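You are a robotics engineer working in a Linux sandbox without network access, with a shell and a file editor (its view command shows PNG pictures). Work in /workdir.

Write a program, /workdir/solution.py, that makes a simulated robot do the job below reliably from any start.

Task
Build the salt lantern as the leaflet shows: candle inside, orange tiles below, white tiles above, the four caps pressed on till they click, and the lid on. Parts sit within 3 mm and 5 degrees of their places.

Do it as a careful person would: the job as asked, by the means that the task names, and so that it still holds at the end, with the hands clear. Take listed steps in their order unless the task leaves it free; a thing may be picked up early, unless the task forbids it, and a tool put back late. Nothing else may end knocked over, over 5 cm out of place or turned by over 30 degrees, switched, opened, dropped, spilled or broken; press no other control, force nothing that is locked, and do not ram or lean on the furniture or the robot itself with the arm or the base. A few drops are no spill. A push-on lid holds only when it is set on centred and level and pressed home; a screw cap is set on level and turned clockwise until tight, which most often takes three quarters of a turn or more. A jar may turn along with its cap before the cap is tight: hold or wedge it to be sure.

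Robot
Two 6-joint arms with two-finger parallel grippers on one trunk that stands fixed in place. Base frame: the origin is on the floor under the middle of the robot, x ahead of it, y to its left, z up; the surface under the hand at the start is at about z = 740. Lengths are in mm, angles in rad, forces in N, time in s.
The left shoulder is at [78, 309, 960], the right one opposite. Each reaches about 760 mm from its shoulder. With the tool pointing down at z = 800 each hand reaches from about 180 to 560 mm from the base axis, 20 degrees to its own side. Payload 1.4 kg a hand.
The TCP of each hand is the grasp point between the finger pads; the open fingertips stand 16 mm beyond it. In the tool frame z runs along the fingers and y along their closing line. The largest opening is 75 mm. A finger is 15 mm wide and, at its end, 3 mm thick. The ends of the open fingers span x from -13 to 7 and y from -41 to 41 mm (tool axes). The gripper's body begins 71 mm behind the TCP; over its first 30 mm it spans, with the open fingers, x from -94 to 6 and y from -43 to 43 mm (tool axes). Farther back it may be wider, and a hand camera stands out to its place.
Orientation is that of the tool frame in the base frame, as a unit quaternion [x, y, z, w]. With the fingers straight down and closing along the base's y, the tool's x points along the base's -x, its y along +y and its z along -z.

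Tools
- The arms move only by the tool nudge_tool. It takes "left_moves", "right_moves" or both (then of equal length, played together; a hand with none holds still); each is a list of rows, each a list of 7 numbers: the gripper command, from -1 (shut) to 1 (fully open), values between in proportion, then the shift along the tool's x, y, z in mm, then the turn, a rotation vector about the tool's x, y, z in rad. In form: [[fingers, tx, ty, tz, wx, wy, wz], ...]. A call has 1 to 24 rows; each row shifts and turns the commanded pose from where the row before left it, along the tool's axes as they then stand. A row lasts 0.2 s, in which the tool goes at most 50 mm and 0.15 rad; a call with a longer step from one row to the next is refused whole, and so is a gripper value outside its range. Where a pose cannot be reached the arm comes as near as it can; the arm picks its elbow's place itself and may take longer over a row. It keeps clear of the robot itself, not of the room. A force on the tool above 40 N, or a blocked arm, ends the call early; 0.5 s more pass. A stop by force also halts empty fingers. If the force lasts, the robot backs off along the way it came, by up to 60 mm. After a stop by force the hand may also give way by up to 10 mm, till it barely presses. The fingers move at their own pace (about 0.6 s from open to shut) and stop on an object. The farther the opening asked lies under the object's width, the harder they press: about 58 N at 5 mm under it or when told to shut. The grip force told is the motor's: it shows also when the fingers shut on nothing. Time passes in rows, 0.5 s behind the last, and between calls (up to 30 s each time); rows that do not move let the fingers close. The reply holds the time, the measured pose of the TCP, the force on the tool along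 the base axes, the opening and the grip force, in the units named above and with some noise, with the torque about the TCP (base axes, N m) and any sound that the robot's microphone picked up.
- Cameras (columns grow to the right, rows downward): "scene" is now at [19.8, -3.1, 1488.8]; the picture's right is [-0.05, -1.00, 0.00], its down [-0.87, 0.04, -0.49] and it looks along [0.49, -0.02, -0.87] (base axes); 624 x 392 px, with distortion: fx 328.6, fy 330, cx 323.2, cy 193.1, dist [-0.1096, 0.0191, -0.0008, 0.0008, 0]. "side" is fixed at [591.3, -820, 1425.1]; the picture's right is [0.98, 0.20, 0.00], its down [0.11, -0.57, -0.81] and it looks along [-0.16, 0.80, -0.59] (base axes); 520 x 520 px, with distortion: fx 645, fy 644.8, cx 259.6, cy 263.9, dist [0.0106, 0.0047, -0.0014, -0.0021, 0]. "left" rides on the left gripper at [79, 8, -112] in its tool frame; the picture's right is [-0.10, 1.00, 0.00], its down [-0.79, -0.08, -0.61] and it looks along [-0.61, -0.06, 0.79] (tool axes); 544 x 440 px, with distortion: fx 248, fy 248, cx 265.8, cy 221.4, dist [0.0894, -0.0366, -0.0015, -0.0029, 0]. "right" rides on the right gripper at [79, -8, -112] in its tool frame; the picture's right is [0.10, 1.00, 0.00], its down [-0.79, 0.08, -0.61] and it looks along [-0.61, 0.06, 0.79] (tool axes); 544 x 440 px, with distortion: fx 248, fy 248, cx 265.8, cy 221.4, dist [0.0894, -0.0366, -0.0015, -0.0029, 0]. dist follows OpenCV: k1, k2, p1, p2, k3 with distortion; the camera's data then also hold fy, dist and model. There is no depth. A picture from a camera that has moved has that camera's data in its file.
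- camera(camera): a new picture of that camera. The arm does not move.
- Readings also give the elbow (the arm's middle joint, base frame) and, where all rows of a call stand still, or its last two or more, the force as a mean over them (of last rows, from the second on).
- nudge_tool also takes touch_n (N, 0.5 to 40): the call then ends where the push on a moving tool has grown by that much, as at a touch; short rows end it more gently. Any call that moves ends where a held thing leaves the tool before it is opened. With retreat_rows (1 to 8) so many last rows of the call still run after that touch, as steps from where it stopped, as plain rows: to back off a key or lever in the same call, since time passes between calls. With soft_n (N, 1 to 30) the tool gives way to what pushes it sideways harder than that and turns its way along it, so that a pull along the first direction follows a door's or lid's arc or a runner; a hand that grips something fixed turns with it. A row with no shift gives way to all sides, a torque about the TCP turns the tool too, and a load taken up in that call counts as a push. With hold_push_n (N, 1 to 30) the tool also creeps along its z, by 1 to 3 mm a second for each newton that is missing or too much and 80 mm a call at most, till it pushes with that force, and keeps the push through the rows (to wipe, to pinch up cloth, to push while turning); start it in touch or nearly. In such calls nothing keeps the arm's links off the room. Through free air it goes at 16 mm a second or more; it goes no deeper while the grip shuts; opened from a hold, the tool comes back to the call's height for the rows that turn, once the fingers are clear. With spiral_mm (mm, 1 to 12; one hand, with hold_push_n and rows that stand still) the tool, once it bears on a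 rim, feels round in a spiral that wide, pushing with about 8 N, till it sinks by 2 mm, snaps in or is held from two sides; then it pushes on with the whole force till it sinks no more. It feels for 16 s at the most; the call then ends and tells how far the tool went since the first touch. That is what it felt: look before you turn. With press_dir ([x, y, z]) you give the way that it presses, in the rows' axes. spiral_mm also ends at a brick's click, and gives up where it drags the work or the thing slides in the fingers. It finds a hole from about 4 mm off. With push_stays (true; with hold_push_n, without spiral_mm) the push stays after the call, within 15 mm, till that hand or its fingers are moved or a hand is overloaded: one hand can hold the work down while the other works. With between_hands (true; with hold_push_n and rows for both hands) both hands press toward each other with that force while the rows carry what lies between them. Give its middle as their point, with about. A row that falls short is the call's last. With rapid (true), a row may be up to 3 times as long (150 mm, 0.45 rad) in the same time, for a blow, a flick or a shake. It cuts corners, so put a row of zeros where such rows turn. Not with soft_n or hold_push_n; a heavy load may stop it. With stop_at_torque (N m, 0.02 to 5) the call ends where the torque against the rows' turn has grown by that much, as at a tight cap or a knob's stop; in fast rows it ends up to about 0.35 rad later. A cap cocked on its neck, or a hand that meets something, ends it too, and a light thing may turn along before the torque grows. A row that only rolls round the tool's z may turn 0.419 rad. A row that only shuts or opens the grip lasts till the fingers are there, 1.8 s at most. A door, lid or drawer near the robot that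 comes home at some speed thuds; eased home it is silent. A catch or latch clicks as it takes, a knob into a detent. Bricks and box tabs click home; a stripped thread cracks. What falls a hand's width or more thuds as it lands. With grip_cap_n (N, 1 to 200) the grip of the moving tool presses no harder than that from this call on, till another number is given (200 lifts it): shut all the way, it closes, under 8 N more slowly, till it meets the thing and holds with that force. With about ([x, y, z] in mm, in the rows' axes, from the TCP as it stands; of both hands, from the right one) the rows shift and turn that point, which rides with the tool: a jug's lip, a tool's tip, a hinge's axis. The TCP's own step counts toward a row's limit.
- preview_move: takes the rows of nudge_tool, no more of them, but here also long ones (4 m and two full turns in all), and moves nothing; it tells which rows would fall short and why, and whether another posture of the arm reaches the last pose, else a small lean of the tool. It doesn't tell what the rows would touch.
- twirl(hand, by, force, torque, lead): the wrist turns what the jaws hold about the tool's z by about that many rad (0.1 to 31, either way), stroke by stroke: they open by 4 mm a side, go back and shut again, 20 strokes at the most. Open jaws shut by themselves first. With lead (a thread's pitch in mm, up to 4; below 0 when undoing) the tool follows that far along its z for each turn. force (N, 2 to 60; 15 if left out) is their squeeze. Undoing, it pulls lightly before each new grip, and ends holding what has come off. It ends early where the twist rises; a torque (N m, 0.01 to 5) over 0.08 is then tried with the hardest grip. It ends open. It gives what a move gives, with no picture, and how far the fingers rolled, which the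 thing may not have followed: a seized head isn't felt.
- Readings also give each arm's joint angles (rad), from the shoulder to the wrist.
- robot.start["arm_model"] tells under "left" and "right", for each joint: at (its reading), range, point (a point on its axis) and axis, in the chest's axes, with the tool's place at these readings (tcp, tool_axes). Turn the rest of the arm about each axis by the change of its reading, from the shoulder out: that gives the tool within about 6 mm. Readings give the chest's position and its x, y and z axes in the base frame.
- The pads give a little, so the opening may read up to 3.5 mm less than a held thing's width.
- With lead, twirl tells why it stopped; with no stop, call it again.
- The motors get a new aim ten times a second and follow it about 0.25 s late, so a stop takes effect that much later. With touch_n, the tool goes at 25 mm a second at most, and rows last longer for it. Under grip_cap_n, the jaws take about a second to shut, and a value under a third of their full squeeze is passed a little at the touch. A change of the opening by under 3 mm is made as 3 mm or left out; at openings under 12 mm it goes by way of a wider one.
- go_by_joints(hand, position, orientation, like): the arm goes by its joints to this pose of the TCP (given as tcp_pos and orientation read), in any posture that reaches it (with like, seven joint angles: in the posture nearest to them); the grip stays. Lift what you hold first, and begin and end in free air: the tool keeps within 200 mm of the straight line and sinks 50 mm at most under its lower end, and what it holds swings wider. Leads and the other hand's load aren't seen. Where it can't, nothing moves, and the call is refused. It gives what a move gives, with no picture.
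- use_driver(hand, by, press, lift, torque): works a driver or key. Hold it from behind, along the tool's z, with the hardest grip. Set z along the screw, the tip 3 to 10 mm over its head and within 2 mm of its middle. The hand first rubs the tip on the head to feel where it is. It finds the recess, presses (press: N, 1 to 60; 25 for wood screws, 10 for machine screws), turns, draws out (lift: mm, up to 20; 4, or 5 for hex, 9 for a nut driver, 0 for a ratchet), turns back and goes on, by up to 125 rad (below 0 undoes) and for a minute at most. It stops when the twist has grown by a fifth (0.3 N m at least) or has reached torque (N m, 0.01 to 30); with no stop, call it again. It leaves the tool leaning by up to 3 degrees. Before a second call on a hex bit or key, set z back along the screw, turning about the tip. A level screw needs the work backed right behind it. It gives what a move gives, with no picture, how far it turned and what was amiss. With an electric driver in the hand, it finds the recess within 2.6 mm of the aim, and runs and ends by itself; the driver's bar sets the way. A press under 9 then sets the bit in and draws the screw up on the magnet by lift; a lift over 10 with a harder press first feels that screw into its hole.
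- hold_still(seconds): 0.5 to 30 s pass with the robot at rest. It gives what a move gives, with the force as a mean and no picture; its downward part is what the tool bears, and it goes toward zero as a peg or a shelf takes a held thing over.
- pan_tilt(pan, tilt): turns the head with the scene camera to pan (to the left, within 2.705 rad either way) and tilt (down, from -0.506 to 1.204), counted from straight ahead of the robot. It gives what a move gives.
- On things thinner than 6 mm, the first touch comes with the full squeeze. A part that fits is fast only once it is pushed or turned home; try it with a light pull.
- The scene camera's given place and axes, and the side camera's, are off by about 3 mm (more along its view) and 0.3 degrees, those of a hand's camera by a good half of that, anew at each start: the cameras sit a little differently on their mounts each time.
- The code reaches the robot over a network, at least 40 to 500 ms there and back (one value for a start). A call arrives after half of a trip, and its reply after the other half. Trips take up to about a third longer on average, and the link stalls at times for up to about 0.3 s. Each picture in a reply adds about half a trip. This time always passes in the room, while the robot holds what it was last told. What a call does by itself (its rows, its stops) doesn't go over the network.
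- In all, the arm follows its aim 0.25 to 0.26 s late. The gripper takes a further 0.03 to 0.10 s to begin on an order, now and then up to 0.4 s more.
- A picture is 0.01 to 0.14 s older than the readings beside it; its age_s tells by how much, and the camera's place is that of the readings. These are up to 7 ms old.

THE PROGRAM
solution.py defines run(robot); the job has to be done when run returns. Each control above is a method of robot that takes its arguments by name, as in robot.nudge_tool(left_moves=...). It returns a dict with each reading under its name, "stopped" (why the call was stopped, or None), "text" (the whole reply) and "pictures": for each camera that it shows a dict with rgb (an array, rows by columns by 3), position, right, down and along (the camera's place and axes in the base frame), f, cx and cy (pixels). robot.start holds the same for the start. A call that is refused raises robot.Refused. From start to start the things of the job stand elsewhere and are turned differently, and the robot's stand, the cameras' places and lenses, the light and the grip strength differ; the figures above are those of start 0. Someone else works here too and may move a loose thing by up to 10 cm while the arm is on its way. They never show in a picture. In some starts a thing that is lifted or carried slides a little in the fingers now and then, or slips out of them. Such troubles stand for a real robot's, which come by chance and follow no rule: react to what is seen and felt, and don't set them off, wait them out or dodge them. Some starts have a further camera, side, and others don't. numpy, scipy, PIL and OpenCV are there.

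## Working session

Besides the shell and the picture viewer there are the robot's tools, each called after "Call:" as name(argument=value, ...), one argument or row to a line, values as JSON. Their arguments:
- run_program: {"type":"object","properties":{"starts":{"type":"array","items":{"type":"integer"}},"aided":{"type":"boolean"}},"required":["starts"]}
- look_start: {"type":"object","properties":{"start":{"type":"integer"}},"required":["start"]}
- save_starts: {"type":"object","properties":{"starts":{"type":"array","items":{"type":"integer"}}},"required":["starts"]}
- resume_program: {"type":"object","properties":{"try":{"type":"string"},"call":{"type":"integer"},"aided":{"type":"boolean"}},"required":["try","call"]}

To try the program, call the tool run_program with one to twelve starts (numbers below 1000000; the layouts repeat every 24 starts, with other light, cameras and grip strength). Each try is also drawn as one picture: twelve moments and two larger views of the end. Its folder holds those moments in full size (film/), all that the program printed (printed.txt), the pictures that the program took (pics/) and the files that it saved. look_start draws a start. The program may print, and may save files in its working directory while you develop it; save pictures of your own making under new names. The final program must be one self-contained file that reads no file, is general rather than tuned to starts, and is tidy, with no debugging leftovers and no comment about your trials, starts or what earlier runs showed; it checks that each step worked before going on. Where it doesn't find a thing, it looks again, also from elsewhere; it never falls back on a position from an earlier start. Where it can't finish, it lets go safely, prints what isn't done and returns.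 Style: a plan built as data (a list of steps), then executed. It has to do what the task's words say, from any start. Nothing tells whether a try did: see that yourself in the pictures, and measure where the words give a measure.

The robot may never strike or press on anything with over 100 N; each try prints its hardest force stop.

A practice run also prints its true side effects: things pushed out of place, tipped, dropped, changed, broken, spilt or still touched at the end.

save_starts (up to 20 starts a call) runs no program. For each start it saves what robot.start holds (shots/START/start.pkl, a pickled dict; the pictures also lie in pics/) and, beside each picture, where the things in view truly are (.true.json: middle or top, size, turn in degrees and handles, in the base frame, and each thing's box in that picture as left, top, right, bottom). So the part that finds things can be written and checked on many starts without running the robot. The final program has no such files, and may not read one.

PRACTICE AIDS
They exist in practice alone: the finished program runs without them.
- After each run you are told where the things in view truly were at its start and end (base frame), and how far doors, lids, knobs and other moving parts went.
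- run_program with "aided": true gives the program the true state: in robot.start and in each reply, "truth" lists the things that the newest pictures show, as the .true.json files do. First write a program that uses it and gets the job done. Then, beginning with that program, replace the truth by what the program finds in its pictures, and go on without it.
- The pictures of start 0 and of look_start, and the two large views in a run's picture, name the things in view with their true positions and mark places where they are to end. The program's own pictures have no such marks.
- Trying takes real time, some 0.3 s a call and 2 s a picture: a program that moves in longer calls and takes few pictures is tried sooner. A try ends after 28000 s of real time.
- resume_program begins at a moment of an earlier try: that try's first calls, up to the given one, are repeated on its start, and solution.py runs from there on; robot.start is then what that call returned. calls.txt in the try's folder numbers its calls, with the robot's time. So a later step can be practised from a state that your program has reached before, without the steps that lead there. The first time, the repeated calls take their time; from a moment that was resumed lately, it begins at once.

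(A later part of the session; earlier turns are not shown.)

```bash
cd /workdir && wc -l src/*.py && cat tmp/go.sh && cat src/a_geom.py src/b_shapes.py
```

```text
   181 src/a_geom.py
   208 src/b_shapes.py
   278 src/c_vision.py
   311 src/d_world.py
   259 src/e_motion.py
   157 src/f_survey.py
   244 src/g_plan.py
   173 src/h_find.py
   193 src/i_hand.py
   178 src/j_run.py
   201 src/z_dev.py
  2383 total
#!/bin/bash
# go.sh '{"parts":99,"drops":{...}}'
cd /workdir; echo "${1:-{\}}" > tmp/dev.json; cat tmp/dev.json; cat src/[a-z]_*.py > solution.py; python3 -B -c "import solution"; python3 -m pyflakes solution.py 2>/dev/null
"""Builds the salt lantern: candle, posts, orange and white tiles, frame, caps and lid.

Every part has an edge model. Each picture is fitted with these models, and one Kalman
filter holds the poses of the parts together with the errors of the arms and cameras.
Lengths are in mm, and poses are 4 x 4 matrices in the base frame unless told otherwise.
"""
import contextlib
import copy
import functools
import itertools
import re
from dataclasses import dataclass, field
from types import SimpleNamespace

import cv2
import numpy as np
from scipy.ndimage import gaussian_filter
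from scipy.sparse.csgraph import dijkstra
from scipy.spatial import cKDTree
from scipy.spatial.transform import Rotation

TABLE = 740.0
MAT = 1.3                       # the mat hides this much of whatever stands on it
DEG = np.pi / 180
SIDES = {"left": 1, "right": -1}
CORNERS = ((-1, -1), (1, -1), (1, 1), (-1, 1))
X, Y, Z = 0, 1, 2


class Trouble(Exception):
    """A step can't go on the way it was planned."""


# ---------------------------------------------------------------- geometry

def shift(x=0.0, y=0.0, z=0.0):
    pose = np.eye(4)
    pose[:3, 3] = x, y, z
    return pose


def turn(axis, angle):
    """Rotation about X, Y or Z; an array of angles gives an array of poses."""
    angle = np.asarray(angle, float)
    pose = np.zeros(angle.shape + (4, 4)) + np.eye(4)
    i, j = (axis + 1) % 3, (axis + 2) % 3
    pose[..., i, i] = pose[..., j, j] = np.cos(angle)
    pose[..., j, i] = np.sin(angle)
    pose[..., i, j] = -np.sin(angle)
    return pose


def spot(x, y, z, yaw=0.0):
    return shift(x, y, z) @ turn(Z, yaw)


def to_pose(vector):
    """Pose from a shift and a rotation vector."""
    pose = shift(*vector[:3])
    pose[:3, :3] = cv2.Rodrigues(np.array(vector[3:], float))[0]
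    return pose


def to_vector(pose):
    return np.r_[pose[:3, 3], Rotation.from_matrix(pose[:3, :3]).as_rotvec()]


def inverse(pose):
    return np.linalg.inv(pose)


def apply(pose, points):
    """Points in a pose's parent axes; an array of poses gives a row of points for each."""
    offset = pose[:3, 3] if pose.ndim == 2 else pose[:, None, :3, 3]
    return np.asarray(points, float) @ pose[..., :3, :3].swapaxes(-1, -2) + offset


def yaw_of(pose):
    return np.arctan2(pose[1, 0], pose[0, 0])


def lean_of(pose):
    return np.arccos(np.clip(pose[2, 2], -1, 1))


def adjoint(pose):
    """Carries a small motion (shift, turn) from a pose's own axes to its parent's."""
    out = np.zeros((6, 6))
    out[:3, :3] = out[3:, 3:] = pose[:3, :3]
    out[:3, 3:] = np.cross(pose[:3, 3], pose[:3, :3].T).T
    return out


def spread(*values):
    """Six standard deviations, given in mm and degrees."""
    return np.array(values, float) * [1, 1, 1, DEG, DEG, DEG]


def between(start, end, count):
    """Poses along the straight way from start (left out) to end."""
    swing = to_vector(inverse(start) @ end)[3:]
    travel = end[:3, 3] - start[:3, 3]
    return np.array([shift(*travel * t) @ start @ to_pose(np.r_[0, 0, 0, swing * t])
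                     for t in np.arange(1, count + 1) / count])


# ---------------------------------------------------------------- kinematics

DOWN = np.diag([-1.0, 1, -1, 1])
WRIST_TO_TCP = shift(44, 0, 166.3)
UPPER_ARM, FOREARM, WRIST = 264.0, (245.0, 60.0), 74.0
LOWER_LIMITS = np.array([-2.583, -1.535, 0.24, -1.535, 0.035, -2.059])
UPPER_LIMITS = np.array([3.019, 2.059, 3.054, 1.535, 3.106, 2.059])


def pointing(heading, tilt):
    """Tool pointing down, then tilted so that the fingers reach out toward the heading."""
    return turn(Z, heading) @ turn(Y, -tilt) @ DOWN


def links(side, q):
    """Frames of the six joints and of the tool."""
    s, q = SIDES[side], np.moveaxis(np.asarray(q, float), -1, 0)
    steps = (shift(60, 300 * s, 960) @ turn(Z, -s * q[0]),
             shift(20) @ turn(Y, q[1]),
             shift(z=UPPER_ARM) @ turn(Y, q[2] - np.pi / 2),
             shift(FOREARM[0], 0, FOREARM[1]) @ turn(Y, q[3] - np.pi / 2),
             shift(z=-WRIST) @ turn(X, s * (q[4] - np.pi / 2)),
             turn(Z, s * q[5]),
             DOWN @ WRIST_TO_TCP)
    return list(itertools.accumulate(steps, np.matmul))


def tool_pose(side, q):
    return links(side, q)[-1]


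def joint_angles(side, pose):
    """Joint angles for one or many tool poses; NaN where a pose is out of reach."""
    s = SIDES[side]
    wrist = pose @ inverse(WRIST_TO_TCP) @ DOWN
    x, y, z = np.moveaxis(wrist[..., :3, 3] - [60, 300 * s, 960], -1, 0)
    azimuth = np.arctan2(y, x)
    m = turn(Z, -azimuth) @ wrist
    pitch = np.arctan2(m[..., 0, 2], m[..., 2, 2])
    out, up = np.hypot(x, y) - 20 + WRIST * np.sin(pitch), z + WRIST * np.cos(pitch)
    fore = np.hypot(*FOREARM)
    cos = (out ** 2 + up ** 2 - UPPER_ARM ** 2 - fore ** 2) / (2 * UPPER_ARM * fore)
    bend = np.arccos(np.where(abs(cos) <= 1, cos, np.nan))
    shoulder = np.arctan2(out, up) - np.arctan2(fore * np.sin(bend), UPPER_ARM + fore * cos)
    elbow = bend + np.arctan2(FOREARM[1], FOREARM[0])
    return np.stack([-s * azimuth, shoulder, elbow, pitch + np.pi - shoulder - elbow,
                     np.pi / 2 - s * np.arcsin(np.clip(m[..., 1, 2], -1, 1)),
                     s * np.arctan2(m[..., 1, 0], m[..., 1, 1])], -1)


def joint_room(q):
    """How far the joints are from their nearest limit, in rad; -1 if out of reach."""
    return np.nan_to_num(np.minimum(q - LOWER_LIMITS, UPPER_LIMITS - q).min(-1), nan=-1.0)


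def joint_twists(side, q):
    """Columns: the tool's motion (about the base's origin) for a turn of each joint."""
    s, frames = SIDES[side], links(side, q)
    axes = np.array([sign * frame[:3, axis] for frame, axis, sign
                     in zip(frames, (Z, Y, Y, Y, X, Z), (-s, 1, 1, 1, s, s))])
    return np.c_[np.cross([frame[:3, 3] for frame in frames[:6]], axes), axes].T


def joint_torques(twists, point, force):
    """Joint torques (N m) from a force (N) at a point."""
    return twists.T @ np.r_[force, np.cross(point, force)] / 1000


def gravity_torques(side, q, load):
    """Rough joint torques from the arm's own weight and a load (kg) in the fingers."""
    frames, twists = links(side, q), joint_twists(side, q)
    masses = ((1, 1.2, (0, 0, 130)), (2, 1.0, (130, 0, 40)), (3, 0.4, (0, 0, -50)),
              (6, 0.8, (-35, 0, -110)), (6, load, (0, 0, 0)))
    return sum(joint_torques(twists, apply(frames[link], centre), (0, 0, -9.8 * mass))
               * (np.arange(6) <= link) for link, mass, centre in masses)


# ---------------------------------------------------------------- shapes

SOCKET, SOCKET_FLOOR, RECESS_FLOOR, BASE_TOP = 47.0, 15.0, 19.5, 27.0
POST_LENGTH, PIN_TOP, PIN = 117.0, 138.0, 49.0
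TILE_HEIGHT, FRAME_HEIGHT, PLUG_HEIGHT, STAND_HEIGHT = 52.0, 11.0, 6.0, 14.0
FRAME_SEAT = SOCKET_FLOOR + POST_LENGTH
FRAME_TOP = FRAME_SEAT + FRAME_HEIGHT


def rectangle(a, b, x=0.0, y=0.0):
    return np.array(CORNERS) * [a, b] + [x, y]


def circle(radius, x=0.0, y=0.0, count=24):
    angles = np.arange(count) * 2 * np.pi / count
    radius *= 1 + (np.pi / count) ** 2 / 3
    return np.c_[x + radius * np.cos(angles), y + radius * np.sin(angles)]


def ring(outline, z):
    points = np.c_[outline, np.full(len(outline), z)]
    return np.stack([points, np.roll(points, -1, 0)], 1)


def uprights(outline, low, high):
    return np.array([[(x, y, low), (x, y, high)] for x, y in outline], float)


def prism(outline, low, high):
    return [ring(outline, low), ring(outline, high), uprights(outline, low, high)]


def box(a, b, low, high, x=0.0, y=0.0):
    return (x - a, y - b, low), (x + a, y + b, high)


def four_ways(a, b, low, high, x, y):
    """A box and its three copies, a quarter turn apart."""
    return [box(a, b, low, high, x, y), box(b, a, low, high, -y, x),
            box(a, b, low, high, -x, -y), box(b, a, low, high, y, -x)]


class Shape:
    """A part in its own axes, with the origin in the middle of its foot.

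    edges are what a camera sees of it; boxes and rods (x, y, radius, low, high) are
    what it hides; bulk is the boxes that a hand keeps clear of.
    """

    def __init__(self, colour, edges, boxes=(), rods=(), bulk=None, mass=0.0):
        self.colour, self.mass = colour, mass
        self.edges = np.concatenate([np.zeros((0, 2, 3)), *edges])
        self.boxes = np.array(boxes, float).reshape(-1, 2, 3)
        self.rods = np.array(rods, float).reshape(-1, 5)
        if bulk is None:
            bulk = list(boxes) + [box(r, r, low, high, x, y) for x, y, r, low, high in rods]
        self.bulk = np.array(bulk, float)
        self.low, self.high = self.bulk[:, 0].min(0), self.bulk[:, 1].max(0)
        self.centre = (self.low + self.high) / 2
        self.skin = np.concatenate([box_points(*corners, 11) for corners in self.bulk])

    def faces(self):
        """Points all over the part, and for each the outward normal times its share of the area."""
        gap, patches = np.linalg.norm(self.high - self.low) / 11, []
        for (low, high), axis, end in itertools.product(self.boxes, range(3), (0, 1)):
            counts = np.where(np.arange(3) == axis, 1, np.ceil((high - low) / gap).clip(2)).astype(int)
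            parts = (np.indices(counts).reshape(3, -1).T + 0.5) / counts
            parts[:, axis] = end
            area = np.delete(high - low, axis).prod() / len(parts) * (2 * end - 1)
            patches += [(low + part * (high - low), np.eye(3)[axis] * area) for part in parts]
        for (x, y, radius, low, high), (a, b) in itertools.product(self.rods, circle(1, count=12)):
            count = int((high - low) / gap) + 1
            patches += [((x + a * radius, y + b * radius, z), np.array([a, b, 0]) * np.pi * radius * (high - low) / 6 / count)
                        for z in low + (np.arange(count) + 0.5) / count * (high - low)]
            patches += [((x + 0.7 * a * radius, y + 0.7 * b * radius, z), (0, 0, sign * np.pi * radius ** 2 / 12))
                        for z, sign in ((low, -1), (high, 1))]
        return tuple(np.array(column) for column in zip(*patches))

    def edges_from(self, eye):
        """The fixed edges and the outlines that the rods show to an eye."""
        edges = [self.edges]
        for x, y, radius, low, high in self.rods[self.rods[:, 4] - self.rods[:, 3] > 7]:
            away = eye[:2] - (x, y)
            angles = (np.arctan2(away[1], away[0]) + np.array([1, -1])
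                      * np.arccos(min(1, radius / (np.linalg.norm(away) + 1e-6))))
            sides = np.c_[x + radius * np.cos(angles), y + radius * np.sin(angles)]
            edges.append(uprights(sides, low + 1, high - 1))
        return np.concatenate(edges)

    def depth(self, eye, rays, skin=0.15):
        """How far each unit ray from the eye runs before it enters the part."""
        slope = 1 / np.where(abs(rays) < 1e-9, 1e-9, rays)
        a = (self.boxes[:, None, 0] + skin - eye) * slope
        b = (self.boxes[:, None, 1] - skin - eye) * slope
        enter, leave = list(np.minimum(a, b).max(2)), list(np.maximum(a, b).min(2))
        for x, y, radius, low, high in self.rods:
            away = eye[:2] - (x, y)
            flat, along = (rays[:, :2] ** 2).sum(1) + 1e-12, rays[:, :2] @ away
            root = np.sqrt(np.maximum(along ** 2 - flat * (away @ away - (radius - 2 * skin) ** 2), 0))
            a, b = (low + skin - eye[2]) * slope[:, 2], (high - skin - eye[2]) * slope[:, 2]
            enter.append(np.maximum((-along - root) / flat, np.minimum(a, b)))
            leave.append(np.minimum((-along + root) / flat, np.maximum(a, b)))
        enter, leave = np.array(enter), np.array(leave)
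        return np.where((enter < leave) & (leave > 0), enter, np.inf).min(0, initial=np.inf)


def box_points(low, high, gap):
    """Points on the faces of a box."""
    axes = [np.linspace(a, b, int(np.ceil((b - a) / gap)) + 1) for a, b in zip(low, high)]
    points = np.stack(np.meshgrid(*axes), -1).reshape(-1, 3)
    return points[((points == low) | (points == high)).any(1)]


def base_shape():
    sockets = [rectangle(11.55, 11.55, a * SOCKET, b * SOCKET) for a, b in CORNERS]
    edges = prism(rectangle(69.9, 69.9), 0, BASE_TOP) + [ring(circle(20), BASE_TOP)]
    edges += [ring(circle(20), RECESS_FLOOR)] + [ring(socket, BASE_TOP) for socket in sockets]
    boxes = [box(69.9, 69.9, 0, SOCKET_FLOOR)] + four_ways(5.675, 69.9, 0, BASE_TOP, 64.225, 0)
    boxes += four_ways(24.95, 35.45, 0, BASE_TOP, 44.95, 0) + four_ways(3, 3, 0, BASE_TOP, 17.3, 17.3)
    return Shape("slate", edges, boxes, bulk=[box(70, 70, 0, BASE_TOP)])


def post_shape():
    w, g, d = 10.85, 4.5, 6.0
    outline = [(-w, -w), (w, -w), (w, -g), (d, -g), (d, g), (w, g),
               (w, w), (g, w), (g, d), (-g, d), (-g, w), (-w, w)]
    boxes = [((x0, y0, 0), (x1, y1, POST_LENGTH)) for x0, y0, x1, y1
             in ((-w, -w, d, d), (-w, -w, w, -g), (-w, -w, -g, w), (g, g, w, w))]
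    return Shape("walnut", prism(outline, 0, POST_LENGTH) + [ring(circle(2.2, -2, -2, 8), PIN_TOP)],
                 boxes, [(-2, -2, 3, POST_LENGTH, PIN_TOP)],
                 [box(11, 11, 0, POST_LENGTH), box(3, 3, POST_LENGTH, PIN_TOP, -2, -2)], mass=0.04)


def frame_shape():
    edges = prism(rectangle(63, 63), 0, FRAME_HEIGHT) + prism(rectangle(30, 30), 0, FRAME_HEIGHT)[:2]
    edges += [ring(circle(4.1, a * PIN, b * PIN, 12), FRAME_HEIGHT) for a, b in CORNERS]
    return Shape("walnut", edges, four_ways(16.5, 63, 0, FRAME_HEIGHT, 46.5, 0), mass=0.09)


def lid_shape():
    dots = [ring(circle(2.62, x, y, 8), 9.45) for x, y in circle(22.46, count=12)]
    return Shape("brass", [ring(rectangle(34.9, 34.9), 8.9), ring(circle(8.35), 30)] + dots,
                 [box(34.9, 34.9, PLUG_HEIGHT, 8.9), box(29, 29, 0, PLUG_HEIGHT)],
                 [(0, 0, 9.85, 18.5, 29.8)], mass=0.2)


def block_shape(colour, a, b, height, mass=0.0):
    return Shape(colour, prism(rectangle(a, b), 0, height), [box(a, b, 0, height)], mass=mass)


SHAPES = {
    "base": base_shape(),
    "holder": block_shape("wood", 65, 65, 28.9),
    "rack": block_shape("wood", 114.9, 84.9, 25),
    "stand": Shape("wood", [], [box(48, 48, 0, STAND_HEIGHT - 0.5)]),
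    "post": post_shape(),
    "orange tile": block_shape("orange", 39.9, 3.7, TILE_HEIGHT, 0.07),
    "white tile": block_shape("white", 39.9, 3.7, TILE_HEIGHT, 0.07),
    "frame": frame_shape(),
    "lid": lid_shape(),
    "candle": Shape("white", [ring(circle(19), 0), ring(circle(19), 43.4)],
                    rods=[(0, 0, 19, 0, 43.4), (0, 0, 4, 43.4, 50), (0, 0, 3, 50, 56.9)],
                    bulk=[box(19, 19, 0, 44), box(4, 4, 44, 62)], mass=0.04),
    "cap": Shape("brass", [ring(circle(9, count=16), 0), ring(circle(9, count=16), 11.9),
                           ring(circle(4, count=12), 17)],
                 rods=[(0, 0, 9, 0, 11.9), (0, 0, 6.5, 11.9, 14.5), (0, 0, 4, 14.5, 17)],
                 bulk=[box(9, 9, 0, 17)], mass=0.03),
}

# A finger in slices along the tool's z: z, near x, far x, thickness.
FINGER = np.array([(16.5, 6.5, 3, 2.7), (14, 6.7, -7.5, 3.1), (4.6, 7, -17.5, 4.6), (-12.7, 7.7, -30, 7.3),
                   (-51, 8, -56.5, 23.5), (-71, 10, -70, 25)])
FINGER_OUTLINE = np.array([(7.8, 21, -45.6), (7.7, 7.3, -12.75), (6.6, 2.75, 16.65), (5.9, 0.05, 16.5),
                           (-7.5, 0.25, 13.9), (-17.5, 0.7, 4.6), (-37, 1.15, -23.1)])
PALM = (-94, -50, -101), (10, 50, -71)


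def fingers_shape(width):
    """The outline that a hand's camera sees of its own fingers."""
    outline = FINGER_OUTLINE + [0, width / 2, 0]
    edges = np.stack([outline[:-1], outline[1:]], 1)
    return Shape("slate", [edges, edges * [1, -1, 1]], [PALM])


def finger_slices(width):
    """Corner points of each slice of each finger, in the tool's axes."""
    return np.array([[[(x, sign * (width / 2 + y), z) for x in (near, far) for y in (0, thick)]
                      for z, near, far, thick in FINGER] for sign in (1, -1)])


@functools.lru_cache(None)
def hand_spheres(side, width):
    """The hand as spheres (x, y, z, radius) in the tool's axes."""
    points = [box_points(*PALM, 13)]
    for z in (16.5, 14, 9, 3, -4, -12, -21, -31, -41, -51, -61):
        near, far, thick = (np.interp(-z, -FINGER[:, 0], FINGER[:, i]) for i in (1, 2, 3))
        points += [[(x, sign * (width / 2 + y), z)] for sign in (1, -1) for y in (0, thick)
                   for x in np.linspace(far, near, int((near - far) / 9) + 2)]
    points.append([(x, y, z) for x, z in ((10, -60), (10, -66), (10, -77), (10, -90))
                   for y in np.linspace(-40, 40, 13)])
    points = np.concatenate(points)
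    camera = np.array([86, 8 * SIDES[side], -121])
    bar = [(*(camera + t * ((-10, 0, -135) - camera)), 7) for t in np.linspace(0.2, 1, 8)]
    wrist = [(-44, 0, z, 42) for z in (-120, -160, -200)]
    return np.r_[np.c_[points, np.zeros(len(points))], [(*camera, 18)], bar, wrist]
```

```bash
cd /workdir && cat src/c_vision.py src/d_world.py
```

```text
# ---------------------------------------------------------------- pictures

# Ranges of brightness, blueness and greenness (logarithms), counted from the mat's own.
COLOURS = {
    "mat": [((-9, 9), (-0.18, 9), (-9, 9))],
    "slate": [((-1.4, 0.1), (-0.58, -0.2), (-9, 9))],
    "wood": [((-0.2, 0.8), (-1.3, -0.55), (-0.04, 0.1))],
    "walnut": [((-2.5, 0.15), (-1.7, -0.55), (-0.2, 0.01))],
    "brass": [((-2.5, 0.6), (-9, -0.4), (0.015, 9)), ((0.3, 9), (-9, -0.3), (-9, 9))],
    "white": [((-0.15, 9), (-0.85, -0.25), (-9, 9))],
    "orange": [((-1.5, 0.5), (-9, -0.95), (-9, 0.04))],
}
COLOUR_SOFTNESS = (0.25, 0.12, 0.04)
DIRECTIONS = 8


class View:
    """One picture, with its lens and what can be read from its pixels."""

    def __init__(self, name, picture):
        self.name, self.rgb = name, picture["rgb"]
        u, _, vt = np.linalg.svd(np.array([picture[k] for k in ("right", "down", "along")]).T)
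        self.given = shift(*picture["position"])
        self.given[:3, :3] = u @ vt
        self.focal = np.array([picture["f"], picture.get("fy", picture["f"])], float)
        self.middle = np.array([picture["cx"], picture["cy"]], float)
        self.lens = np.array(picture.get("dist", np.zeros(5)), float)
        self.size = np.array(self.rgb.shape[1::-1])
        self.smooth = cv2.GaussianBlur(self.rgb.astype(np.float32), (0, 0), 0.7)
        self.clear = np.zeros(self.rgb.shape[:2], np.uint8)
        self.clear[4:-4, 4:-4] = 1
        grain = abs(self.smooth[:, 2:] - self.smooth[:, :-2])[::3, ::3] / 2
        self.grain = float(np.median(np.linalg.norm(grain, axis=2)))
        self.tones, self.maps = None, {}

    def project(self, points):
        """Pixels of points that are given in the camera's axes."""
        flat = np.clip(points[..., :2] / np.maximum(points[..., 2:], 1), -1.6, 1.6)
        x, y = flat[..., 0], flat[..., 1]
        r = np.minimum(x * x + y * y, 2.2)
        k1, k2, p1, p2, k3 = self.lens
        gain = 1 + r * (k1 + r * (k2 + r * k3))
        return np.stack([x * gain + 2 * p1 * x * y + p2 * (r + 2 * x * x),
                         y * gain + p1 * (r + 2 * y * y) + 2 * p2 * x * y], -1) * self.focal + self.middle

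    def rays(self):
        """The unit ray of each pixel, row by row, in the camera's axes."""
        pixels = np.indices(self.clear.shape)[::-1].reshape(2, -1).T
        flat = cv2.undistortPoints(((pixels - self.middle) / self.focal)[:, None], np.eye(3), self.lens)[:, 0]
        return np.c_[flat, np.ones(len(flat))] / np.sqrt(1 + (flat ** 2).sum(1, keepdims=True))

    def pick(self, image, pixels):
        """Values of an image at pixels; those outside take the border's value."""
        index = np.clip(pixels + 0.5, 0, self.size - 1).astype(np.int32)
        return image[index[..., 1], index[..., 0]]

    def cover(self, points, margin, image=None):
        """Blanks out the convex hull of points in the camera's axes."""
        image = self.clear if image is None else image
        hull = cv2.convexHull(np.round(self.project(points)).astype(np.int32))
        cv2.fillConvexPoly(image, hull, 0)
        cv2.polylines(image, [hull], True, 0, 2 * margin + 1)

    def learn_mat(self, camera):
        """Takes the mat's colour from the pixels that look onto the table."""
        logs = np.log(self.smooth + 6)
        tones = np.stack([logs.mean(2), logs[..., 2] - logs[..., 0],
                          logs[..., 1] - (logs[..., 0] + logs[..., 2]) / 2], -1)
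        table = np.mgrid[200:700:8, -550:450:8, TABLE:TABLE + 1].reshape(3, -1).T
        pixels = self.project(apply(inverse(camera), table))
        seen = self.pick(tones, pixels[self.pick(self.clear, pixels) > 0])
        seen = seen if len(seen) > 200 else tones[::4, ::4].reshape(-1, 3)
        self.tones = tones - np.median(seen[seen[:, 1] > np.percentile(seen[:, 1], 92) - 0.07], 0)

    def colour(self, name):
        """Map of how well each pixel fits a colour, from 0 to 1."""
        if name not in self.maps:
            self.maps[name] = np.max([np.prod(
                [np.clip(0.5 + np.minimum(self.tones[..., i] - low, high - self.tones[..., i]) / soft, 0, 1)
                 for i, ((low, high), soft) in enumerate(zip(ranges, COLOUR_SOFTNESS))], 0)
                for ranges in COLOURS[name]], 0).astype(np.float32)
        return self.maps[name]

    def contrast(self, slope, brightness):
        """How surely a slope of colour is an edge, from 0 to 1."""
        return np.clip((slope - 2 * self.grain) / (1.5 + 2 * self.grain + 0.06 * brightness), 0, 1)

    def edge_maps(self, radius):
        """For each direction, how much of an edge lies within a radius of each pixel."""
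        if 0 not in self.maps:
            dx, dy = (cv2.Sobel(self.smooth, -1, i, 1 - i, scale=0.125) for i in (1, 0))
            xx, xy, yy = ((a * b).sum(2) for a, b in ((dx, dx), (dx, dy), (dy, dy)))
            strength = self.contrast(np.sqrt(xx + yy) * 0.7, self.smooth.mean(2)) * self.clear
            angles = (np.arange(DIRECTIONS) * np.pi / DIRECTIONS).astype(np.float32)
            self.maps[0] = [strength * ((xx * c * c + 2 * xy * c * s + yy * s * s) / (xx + yy + 1e-6)) ** 5
                            for c, s in zip(np.cos(angles), np.sin(angles))]
        if radius not in self.maps:
            disc = cv2.getStructuringElement(cv2.MORPH_ELLIPSE, (radius // 2 * 2 + 1,) * 2)
            near = [cv2.GaussianBlur(cv2.dilate(m.astype(np.float32), disc), (0, 0), 0.6 * radius)
                    for m in self.maps[0]]
            self.maps[radius] = np.array([m - 0.5 * cv2.blur(m, (12 + 4 * radius,) * 2) for m in near])
        return self.maps[radius]

    def nearest_edges(self, pixels, normals, reach):
        """Distance along each normal to the picture's best edge, and that edge's contrast."""
        steps = np.arange(-reach - 1, reach + 1.01, 0.5)
        line = pixels[:, None] + normals[:, None] * steps[:, None]
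        along = (normals[:, ::-1] * [1, -1])[:, None]
        colours = sum(cv2.remap(self.smooth, (line + along * k).astype(np.float32), None,
                                cv2.INTER_CUBIC, borderMode=cv2.BORDER_REPLICATE)
                      for k in (-1.2, 0, 1.2)) / 3
        slope = np.linalg.norm(colours[:, 2:] - colours[:, :-2], axis=2)
        before, peak, after = slope[:, :-2], slope[:, 1:-1], slope[:, 2:]
        contrast = self.contrast(peak, colours[:, 2:-2].mean(2)) * (peak > before) * (peak >= after)
        liking = (contrast + 0.002 * peak * (contrast > 0)) * np.exp(-(steps[2:-2] / reach) ** 2)
        best = np.arange(len(pixels)), liking.argmax(1)
        bend = np.minimum(before[best] - 2 * peak[best] + after[best], -1e-6)
        offset = steps[2:-2][best[1]] + np.clip(0.25 * (before[best] - after[best]) / bend, -0.5, 0.5)
        return offset, contrast[best]


def depth_in(scene, camera, points):
    """Distance from the camera to the first part on the way toward each point."""
    rays = points / np.linalg.norm(points, axis=1, keepdims=True)
    depth = np.full(len(points), np.inf)
    for shape, pose in scene:
        local = inverse(pose) @ camera
        centre = apply(inverse(local), shape.centre)
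        near = np.linalg.norm(np.cross(rays, centre), axis=1) < np.linalg.norm(shape.high - shape.low) / 2 + 1
        if near.any():
            depth[near] = np.minimum(depth[near], shape.depth(local[:3, 3], rays[near] @ local[:3, :3].T))
    return depth


def edge_samples(view, camera, models, scene, gap=3.5):
    """Points on the visible edges of models (shape, pose), with the scene in the way."""
    found = []
    for index, (shape, pose) in enumerate(models):
        edges = apply(pose, shape.edges_from(apply(inverse(pose), camera[:3, 3])))
        edges[..., 2] = np.maximum(edges[..., 2], TABLE + MAT)
        on_mat = edges[..., 2].max(1) < TABLE + MAT + 0.5
        edges = apply(inverse(camera), edges)
        ends = view.project(edges)
        counts = np.clip(np.round(np.linalg.norm(ends[:, 1] - ends[:, 0], axis=1) / gap), 1, 90).astype(int)
        edge = np.repeat(np.arange(len(edges)), counts)
        part = (np.arange(len(edge)) - (np.cumsum(counts) - counts)[edge] + 0.5) / counts[edge]
        runs = (edges[:, 1] - edges[:, 0])[edge]
        found.append((np.full(len(edge), index), edge + 1000 * index,
                      edges[edge, 0] + runs * part[:, None], runs, on_mat[edge]))
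    owner, edge, points, runs, on_mat = (np.concatenate(column) for column in zip(*found))
    pixels = view.project(points)
    keep = (points[:, 2] > 30) & (view.pick(view.clear, pixels) > 0)
    keep[keep] = depth_in(scene, camera, points[keep]) > np.linalg.norm(points[keep], axis=1)
    normals = (view.project(points + runs * 1e-3) - pixels)[:, ::-1] * [1, -1]
    normals /= np.linalg.norm(normals, axis=1, keepdims=True) + 1e-12

    kept = np.flatnonzero(keep)
    a, b = kept[cKDTree(pixels[kept]).query_pairs(4.5, output_type="ndarray")].T
    apart = pixels[a] - pixels[b]
    across = abs((apart * normals[a]).sum(1))
    crowded = ((edge[a] != edge[b]) & (abs((normals[a] * normals[b]).sum(1)) > 0.8) & (across > 0.6)
               & (across < 2.8) & (across > 0.35 * np.linalg.norm(apart, axis=1)))
    sharp = np.ones(len(keep), bool)
    sharp[a[crowded]] = sharp[b[crowded]] = False

    s = SimpleNamespace(owner=owner[keep], points=points[keep], pixels=pixels[keep],
                        normals=normals[keep], sharp=sharp[keep])
    aside = np.c_[s.normals * 2.5 / view.focal * s.points[:, 2:], np.zeros(len(s.owner))]
    beside = np.zeros((2, len(s.owner)))
    for index, model in enumerate(models):
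        own = s.owner == index
        beside[:, own] = [np.isfinite(depth_in([model], camera, (s.points + sign * aside)[own])) for sign in (1, -1)]
    s.inward, s.solid = beside[0] - beside[1], beside.max(0)
    _, which, counts = np.unique(edge[keep], return_inverse=True, return_counts=True)
    s.weight = np.where(on_mat[keep], 0.3, 1) * np.where(s.sharp, 1, 0.05) / (0.12 + 0.02 * counts[which])
    s.vote = np.where(s.sharp, 1, 0.4) * np.where(s.inward != 0, 1, 0.5) / np.maximum(counts[which], 8)
    return s


def hunt_edges(view, s, motion, rng):
    """Searches widely for the change of state (in standard deviations) that fits the edges best."""
    chosen = rng.permutation(len(s.owner))[:450]
    pixels, normals, motion = s.pixels[chosen], s.normals[chosen], motion[chosen]
    inward = 2.5 * normals * s.inward[chosen, None]
    direction = np.round(np.arctan2(normals[:, 1], normals[:, 0]) / np.pi * DIRECTIONS).astype(int) % DIRECTIONS
    flat = motion.reshape(-1, motion.shape[2])
    sizes, axes = np.linalg.eigh(flat.T @ flat / len(pixels))
    sizes, axes = sizes[-14:].clip(1e-9), axes[:, -14:]
    flat = (flat @ axes).astype(np.float32)
    wander = np.sqrt(sizes.sum())
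    radii = [r for r in (8, 5, 3, 2, 1) if r <= max(1, 0.6 * wander)]
    guesses = rng.normal(size=(int(np.clip(150 * wander, 300, 2500)), len(sizes))) * 1.2
    guesses[0] = 0
    for radius in np.repeat(radii + [1], 2):
        moved = pixels + (guesses.astype(np.float32) @ flat.T).reshape(len(guesses), -1, 2)
        index = np.clip(moved + 0.5, 0, view.size - 1).astype(np.int32)
        score = view.edge_maps(int(radius))[direction, index[..., 1], index[..., 0]].mean(1)
        score -= 0.5 * (view.pick(view.colour("mat"), moved + inward) * s.solid[chosen]).mean(1)
        score -= 0.004 * (guesses ** 2).sum(1)
        best = guesses[np.argsort(-score)[:24]]
        step = 1 / np.sqrt(4 + sizes * 6 / radius ** 2)
        guesses = np.r_[best, np.repeat(best, 10, 0) + rng.normal(size=(240, len(sizes))) * step]
    return axes @ best[0]


# ---------------------------------------------------------------- finding things

@dataclass
class Pattern:
    """How a thing at rest looks: an upright prism of one colour on the mat."""
    kind: str
    half: tuple                 # half its length and width, or its radius
    low: float
    high: float
    period: float               # the turn after which it looks the same; 0 if round
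    rest: np.ndarray = field(default_factory=lambda: np.eye(4))
    hole: float = 0.0

    def points(self):
        """Points round its rim with their outward normals, and points on its top."""
        if len(self.half) == 1:
            normals = circle(1, count=12)
            return normals * self.half[0], normals, normals[::3] * self.half[0] * 0.3
        normals = np.repeat([(1, 0), (0, 1), (-1, 0), (0, -1)], 5, 0)
        rim = (normals + normals[:, ::-1] * np.tile(np.linspace(-0.8, 0.8, 5), 4)[:, None]) * self.half
        top = rim[::2] * (0.72 if self.hole or self.kind in ("rack", "holder") else 0.45)
        if self.hole:
            rim, normals = np.r_[rim, normals[::5] * self.hole], np.r_[normals, -normals[::5] * 2]
        return rim, normals, top


def pattern_scores(view, camera, maps, pattern, places):
    """How well the pattern fits at each place (x, y, yaw), from -1 to 1."""
    rim, normals, top = pattern.points()
    cos, sin = np.cos(places[:, 2:]), np.sin(places[:, 2:])
    rim, normals, top = (np.stack([p[:, 0] * cos - p[:, 1] * sin, p[:, 0] * sin + p[:, 1] * cos], -1)
                         for p in (rim, normals, top))
    rim, top = rim + places[:, None, :2], top + places[:, None, :2]
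    facing = ((camera[:2, 3] - rim) * normals).sum(2) > 0
    height = TABLE + np.where(facing, pattern.low, pattern.high)
    margin = np.clip(0.3 * min(pattern.half), 3.5, 6)

    def value(image, xy, z):
        points = np.concatenate([xy, np.broadcast_to(z, xy.shape[:2])[..., None]], -1)
        return view.pick(image, view.project(apply(inverse(camera), points))).mean(1)

    return (0.3 * value(maps.solid, rim - margin * normals, height)
            + 0.3 * value(maps.inside, top, TABLE + pattern.high)
            + 0.4 * value(maps.outside, rim + margin * normals, height))


def find_pattern(view, camera, free, pattern, area):
    """The best places for a pattern within an area (x0, x1, y0, y1), as (score, pose)."""
    mat, own = view.colour("mat"), view.colour(SHAPES[pattern.kind].colour)
    maps = SimpleNamespace(solid=(1 - 2 * mat) * free, inside=(2 * own - 1) * free, outside=(mat - own) * free)
    gap = np.clip(0.3 * min(pattern.half), 3, 8)
    grid = np.mgrid[area[0]:area[1]:gap, area[2]:area[3]:gap].reshape(2, -1).T
    grid = grid[pattern_scores(view, camera, maps, Pattern(pattern.kind, (min(pattern.half),), pattern.low,
                                                           pattern.high, 0), np.c_[grid, grid[:, 0] * 0])
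                .argsort()[::-1][:1200]]
    swing = 1.5 * gap / max(pattern.half)
    yaws = np.arange(-pattern.period / 2, pattern.period / 2, swing) if pattern.period else np.zeros(1)
    places = np.c_[np.repeat(grid, len(yaws), 0), np.tile(yaws, len(grid))]
    scores = pattern_scores(view, camera, maps, pattern, places)
    nudges = np.mgrid[-2:3, -2:3, -2:3].reshape(3, -1).T * [gap / 3, gap / 3, swing / 3 * bool(pattern.period)]
< truncated lines 268-274 >
...es[:, 0] - x, places[:, 1] - y) > min(1.8 * min(pattern.half), 25)
        if pattern.period:
            apart |= np.cos((places[:, 2] - yaw) * 2 * np.pi / pattern.period) < np.cos(0.25 * 2 * np.pi / pattern.period)
        places, scores = places[apart], scores[apart]
    return sorted(found, key=lambda hit: -hit[0])


# ---------------------------------------------------------------- the world model

JOINT_OFFSET = np.full(6, 2.0 * DEG)
JOINT_SAG = np.array([0.001, 0.15, 0.25, 0.6, 0.6, 0.6]) * DEG      # for each N m
JOINT_WANDER = np.array([0.15, 0.15, 0.15, 0.2, 0.2, 0.2]) * DEG
WANDER_RANGE = 0.5                                                  # rad of joint travel
MOUNT_ERROR = spread(1.1, 1.1, 2.2, 0.18, 0.18, 0.18)
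SCENE_ERROR = spread(3, 3, 4, 0.3, 0.3, 0.3)
CREEP = spread(0.02, 0.02, 0.01, 0.01, 0.01, 0.01)                  # allowed between two pictures
ROBOT_PLATE = (-80, -400, 880), (152, 400, 919)


@dataclass(eq=False)
class Thing:
    kind: str
    shape: Shape
    anchor: np.ndarray          # its pose in the room, or in the tool's axes while it is held
    state: slice
    hand: str = None
    seat: np.ndarray = None     # its place in the base's axes, once it is built in
    astray: bool = False        # whether it has fallen or lies on its side
    fit: float = 0.0            # the share of its edges that the last picture bore out
    seen: float = 0.0           # how many edge points that picture could show


class World:
    """Kalman filter over the errors of arms and cameras and the poses of the things."""

    def __init__(self):
        self.x, self.cov = np.zeros(0), np.zeros((0, 0))
        self.things, self.spare, self.last_seen = [], [], {}
        self.rng = np.random.default_rng(0)
        self.scene = self.grow(SCENE_ERROR)
        self.arms = {side: SimpleNamespace(
            offset=self.grow(JOINT_OFFSET), sag=self.grow(JOINT_SAG), wander=self.grow(JOINT_WANDER),
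            mount=self.grow(MOUNT_ERROR), mounts=[], given_mount=None, q=None,
            looked_at=np.zeros(6), width=0.0)
            for side in SIDES}

    def grow(self, sigmas):
        size = len(self.x)
        self.x = np.r_[self.x, np.zeros(6)]
        self.cov = np.pad(self.cov, (0, 6))
        self.cov[size:, size:] = np.diag(sigmas ** 2)
        return slice(size, size + 6)

    def columns(self, state, block):
        out = np.zeros((6, len(self.x)))
        out[:, state] = block
        return out

    def rewrite(self, state, rows, noise):
        """Makes six states a linear function of all states, with noise added."""
        change = np.eye(len(self.x))
        change[state] = rows
        self.cov = change @ self.cov @ change.T
        self.cov[state, state] += noise

    def of_kind(self, kind):
        return [thing for thing in self.things if thing.kind == kind]

    def held(self, side):
        return next((thing for thing in self.things if thing.hand == side), None)

    # -- arms and cameras

    def joint_error(self, side, q):
        """Rows that give, from the state, how far the joints truly are from their readings."""
        arm, held = self.arms[side], self.held(side)
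        fading = np.exp(-np.linalg.norm(q - arm.looked_at) / WANDER_RANGE)
        torques = gravity_torques(side, q, held.shape.mass if held else 0)
        return (self.columns(arm.offset, np.eye(6)) + self.columns(arm.sag, np.diag(torques))
                + self.columns(arm.wander, fading * np.eye(6)))

    def true_joints(self, side):
        q = self.arms[side].q
        return q + self.joint_error(side, q) @ self.x

    def tool(self, side):
        return tool_pose(side, self.true_joints(side))

    def tool_motion(self, side):
        return joint_twists(side, self.true_joints(side)) @ self.joint_error(side, self.arms[side].q)

    def mount(self, side):
        return self.arms[side].given_mount @ to_pose(self.x[self.arms[side].mount])

    def camera(self, view):
        if view.name in SIDES:
            return self.tool(view.name) @ self.mount(view.name)
        return view.given @ to_pose(self.x[self.scene])

    def camera_motion(self, view):
        own = adjoint(self.camera(view))
        if view.name in SIDES:
            return self.tool_motion(view.name) + self.columns(self.arms[view.name].mount, own)
        return self.columns(self.scene, own)

    # -- things

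    def local(self, thing):
        return thing.anchor @ to_pose(self.x[thing.state])

    def pose(self, thing):
        return self.tool(thing.hand) @ self.local(thing) if thing.hand else self.local(thing)

    def base_pose(self):
        return self.pose(self.of_kind("base")[0])

    def motion(self, thing):
        own = self.columns(thing.state, adjoint(self.pose(thing)))
        return own + self.tool_motion(thing.hand) if thing.hand else own

    def add(self, kind, pose, sigmas, parent=None, shape=None):
        thing = Thing(kind, shape or SHAPES[kind], pose, self.spare.pop() if self.spare else self.grow(sigmas))
        self.things.append(thing)
        self.put(thing, pose, sigmas, parent)
        return thing

    def forget(self, thing):
        self.things.remove(thing)
        self.spare.append(thing.state)

    def lose(self, thing):
        """Forgets a part, but for where it was last."""
        self.last_seen[thing.kind] = apply(self.pose(thing), thing.shape.centre)
        self.forget(thing)

    def relabel(self, thing, alike):
        """Turns a thing's own axes in a way that leaves its looks the same."""
        thing.anchor, self.x[thing.state] = self.local(thing) @ alike, 0
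        self.rewrite(thing.state, self.columns(thing.state, adjoint(inverse(alike))), 0)

    def put(self, thing, pose, sigmas, parent=None):
        """Sets a thing down at a pose, in the room or in the axes of a parent."""
        rows = np.zeros((6, len(self.x)))
        if parent:
            pose = self.pose(parent) @ pose
            rows = adjoint(inverse(pose)) @ self.motion(parent)
        thing.anchor, thing.hand, self.x[thing.state] = pose, None, 0
        upright = np.kron(np.eye(2), pose[:3, :3].T)
        self.rewrite(thing.state, rows, upright @ np.diag(sigmas ** 2) @ upright.T)

    def loosen(self, thing, sigmas, about=np.eye(4)):
        """Allows that a thing has moved a little, about a frame in its own axes."""
        axes = adjoint(about)
        self.cov[thing.state, thing.state] += axes @ np.diag(sigmas ** 2) @ axes.T

    def take(self, thing, side, pinch, round_one):
        """Hands a thing to the fingers, which centre it; pinch is their frame in its axes."""
        pose, tool = self.pose(thing), self.tool(side)
        rows = adjoint(inverse(pose)) @ (self.motion(thing) - self.tool_motion(side))
        grip = inverse(tool) @ pose @ pinch
        swing = np.cross(grip[:3, 1], (0, 1, 0))
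        centred = shift(grip[0, 3], 0, grip[2, 3]) @ to_pose(np.r_[0, 0, 0, swing]) @ shift(*-grip[:3, 3]) @ grip
        thing.anchor, thing.hand, self.x[thing.state] = centred @ inverse(pinch), side, 0
        kept = adjoint(pinch) @ np.diag([1, 0, 1, 0, 1, float(round_one)]) @ adjoint(inverse(pinch))
        self.rewrite(thing.state, kept @ rows, 0)
        self.loosen(thing, spread(0.3, 0.2, 0.3, 0.4, 0.4, 0.4), pinch)

    def let_go(self, thing):
        pose = self.pose(thing)
        rows = adjoint(inverse(pose)) @ self.motion(thing)
        thing.anchor, thing.hand, self.x[thing.state] = pose, None, 0
        self.rewrite(thing.state, rows, 0)

    # -- pictures

    def view(self, name, picture):
        """Wraps a new picture, and lets the time since the last one tell on the state."""
        view = View(name, picture)
        if name in SIDES:
            arm = self.arms[name]
            mount = inverse(tool_pose(name, arm.q)) @ view.given
            if not arm.mounts or np.linalg.norm(mount[:3, 3] - arm.given_mount[:3, 3]) < 1.2:
                arm.mounts.append(to_vector(mount))
                arm.given_mount = to_pose(np.median(arm.mounts[:25], 0))
            arm.q = joint_angles(name, view.given @ inverse(arm.given_mount))
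            fading = min(0.97, np.exp(-np.linalg.norm(arm.q - arm.looked_at) / WANDER_RANGE))
            self.x[arm.wander] *= fading
            self.rewrite(arm.wander, self.columns(arm.wander, fading * np.eye(6)),
                         np.diag(JOINT_WANDER ** 2 * (1 - fading ** 2)))
            arm.looked_at = arm.q
        for thing in self.things:
            self.loosen(thing, CREEP)
            thing.fit = thing.seen = 0.0
        view.learn_mat(self.camera(view))
        return view

    def blank_robot(self, view):
        """Blanks the robot's own parts out of a picture."""
        to_camera = inverse(self.camera(view))
        for side, arm in self.arms.items():
            parts = [finger[i:i + 2].reshape(-1, 3) for finger in finger_slices(arm.width)
                     for i in range(len(FINGER) - 1)]
            parts.append(box_points((-94, -50, -101), (8, 50, -58), 200))
            if side != view.name:
                parts += [box_points((-86, -42, -260), (-2, 42, -100), 400),
                          box_points((0, -20, -135), (100, 20, -105), 400)]
            for points in (apply(to_camera @ self.tool(side), part) for part in parts):
                if (points[:, 2] > 20).all():
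                    view.cover(points, 2)
        if view.name not in SIDES:
            plate = apply(to_camera, box_points(*ROBOT_PLATE, 40))
            view.cover(plate[plate[:, 2] > 20], 1)

    def fit_fingers(self, view):
        """Learns from the fingers' outline how a camera sits on its hand."""
        fingers = self.add("fingers", np.eye(4), np.full(6, 1e-4), shape=fingers_shape(self.arms[view.name].width))
        fingers.hand = view.name
        self.fit(view, [fingers], 0.3)
        self.forget(fingers)

    def samples(self, view, things):
        camera = self.camera(view)
        models = {thing: (thing.shape, self.pose(thing)) for thing in self.things}
        return edge_samples(view, camera, [models[thing] for thing in things], list(models.values()))

    def pixel_motion(self, view, things, s, root):
        """How each sample's pixel moves with each column of the covariance's root."""
        to_camera, own = adjoint(inverse(self.camera(view))), self.camera_motion(view)
        slopes = np.stack([view.project(s.points + 0.01 * axis) - s.pixels for axis in np.eye(3)], -1) / 0.01
        slopes = np.concatenate([slopes, np.cross(s.points[:, None], slopes)], -1)
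        motion = np.zeros((len(s.owner), 2, root.shape[1]))
        for index, thing in enumerate(things):
            mine = s.owner == index
            motion[mine] = slopes[mine] @ (to_camera @ (self.motion(thing) - own) @ root)
        return motion

    def trial_fit(self, view, things):
        """Fits things to a picture and tells how well that went; nothing is kept yet."""
        start, root = self.x, np.linalg.cholesky(self.cov + 1e-13 * np.eye(len(self.x)))
        change, unit = np.zeros(len(start)), np.eye(len(start))
        try:
            for reach in (0, 3, 2.5, 2):
                s = self.samples(view, things)
                if len(s.owner) < 6:
                    return None
                motion = self.pixel_motion(view, things, s, root)
                if reach:
                    offset, contrast = view.nearest_edges(s.pixels, s.normals, reach)
                    rows, step = np.einsum("ni,nij->nj", s.normals, motion), 0 * change
                    for scale in np.linspace(reach / 2.5, reach / 4, 3):
                        weight = s.weight * contrast / (1 + ((offset - rows @ step) / scale) ** 2) ** 2
                        sureness = unit + rows.T @ (rows * weight[:, None])
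                        step = np.linalg.solve(sureness, rows.T @ (weight * offset) - change)
                    change = change + step
                elif (motion ** 2).sum((1, 2)).mean() > 1.5:
                    change = hunt_edges(view, s, motion, self.rng)
                self.x = start + root @ change
        finally:
            self.x = start
        agrees = (abs(offset - rows @ step) < np.where(s.sharp, 0.8, 1.6)) & (contrast > 0.15)
        agrees &= view.pick(view.colour("mat"), s.pixels + 2.5 * s.normals * s.inward[:, None]) * s.solid < 0.8
        worth = np.where(s.inward != 0, 1, 0.4)
        seen, good = (np.bincount(s.owner, w, len(things)) for w in (worth, worth * agrees))
        return SimpleNamespace(things=things, seen=seen, good=good, share=good.sum() / seen.sum(),
                               ayes=s.vote @ agrees, noes=s.vote @ ~agrees, surprise=np.linalg.norm(change),
                               anchors=[thing.anchor for thing in things], x=start + root @ change,
                               cov=root @ np.linalg.solve(sureness, root.T))

    def note_fit(self, trial):
        for thing, seen, good in zip(trial.things, trial.seen, trial.good):
            thing.seen, thing.fit = seen, good / max(seen, 1)

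    def keep_fit(self, trial):
        self.note_fit(trial)
        self.x, self.cov = trial.x, (trial.cov + trial.cov.T) / 2
        for thing, anchor in zip(trial.things, trial.anchors):
            thing.anchor = anchor
        for thing in self.things:
            thing.anchor, self.x[thing.state] = self.local(thing), 0

    def fit(self, view, things, least=0.5):
        """Learns from a picture of things, leaving out those that aren't where they were."""
        trial = self.trial_fit(view, things) if things else None
        if not trial:
            return False
        self.note_fit(trial)
        steady = [thing for thing in things if thing.seen and thing.fit > 0.35]
        if steady and any(thing.seen > 8 and thing not in steady for thing in things):
            trial = self.trial_fit(view, steady)
        if not trial or trial.share < least:
            return False
        self.keep_fit(trial)
        return True

    def fit_moved(self, view, thing, sigmas, about=np.eye(4), jumps=(np.eye(4),) * 2, doubt=1.5, least=0.45):
        """Fits one thing where it was, and as if it had made one of some jumps, give or take sigmas.

        Returns None if it isn't borne out, else whether it had moved.
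        """
        def merit(trial):
            return trial.ayes - trial.noes - 0.03 * trial.surprise ** 2 + doubt * (trial is steady)

        steady, cov, anchor = self.trial_fit(view, [thing]), self.cov.copy(), thing.anchor
        trials = [steady]
        self.loosen(thing, sigmas, about)
        for jump in jumps[:1] if steady and steady.noes < 0.12 * steady.ayes else jumps:
            thing.anchor = anchor @ jump
            trials.append(self.trial_fit(view, [thing]))
        self.cov, thing.anchor = cov, anchor
        best = max(filter(None, trials), key=merit, default=None)
        if best:
            self.note_fit(best)
        if not best or best.share < least:
            return None
        self.keep_fit(best)
        return best is not steady
```

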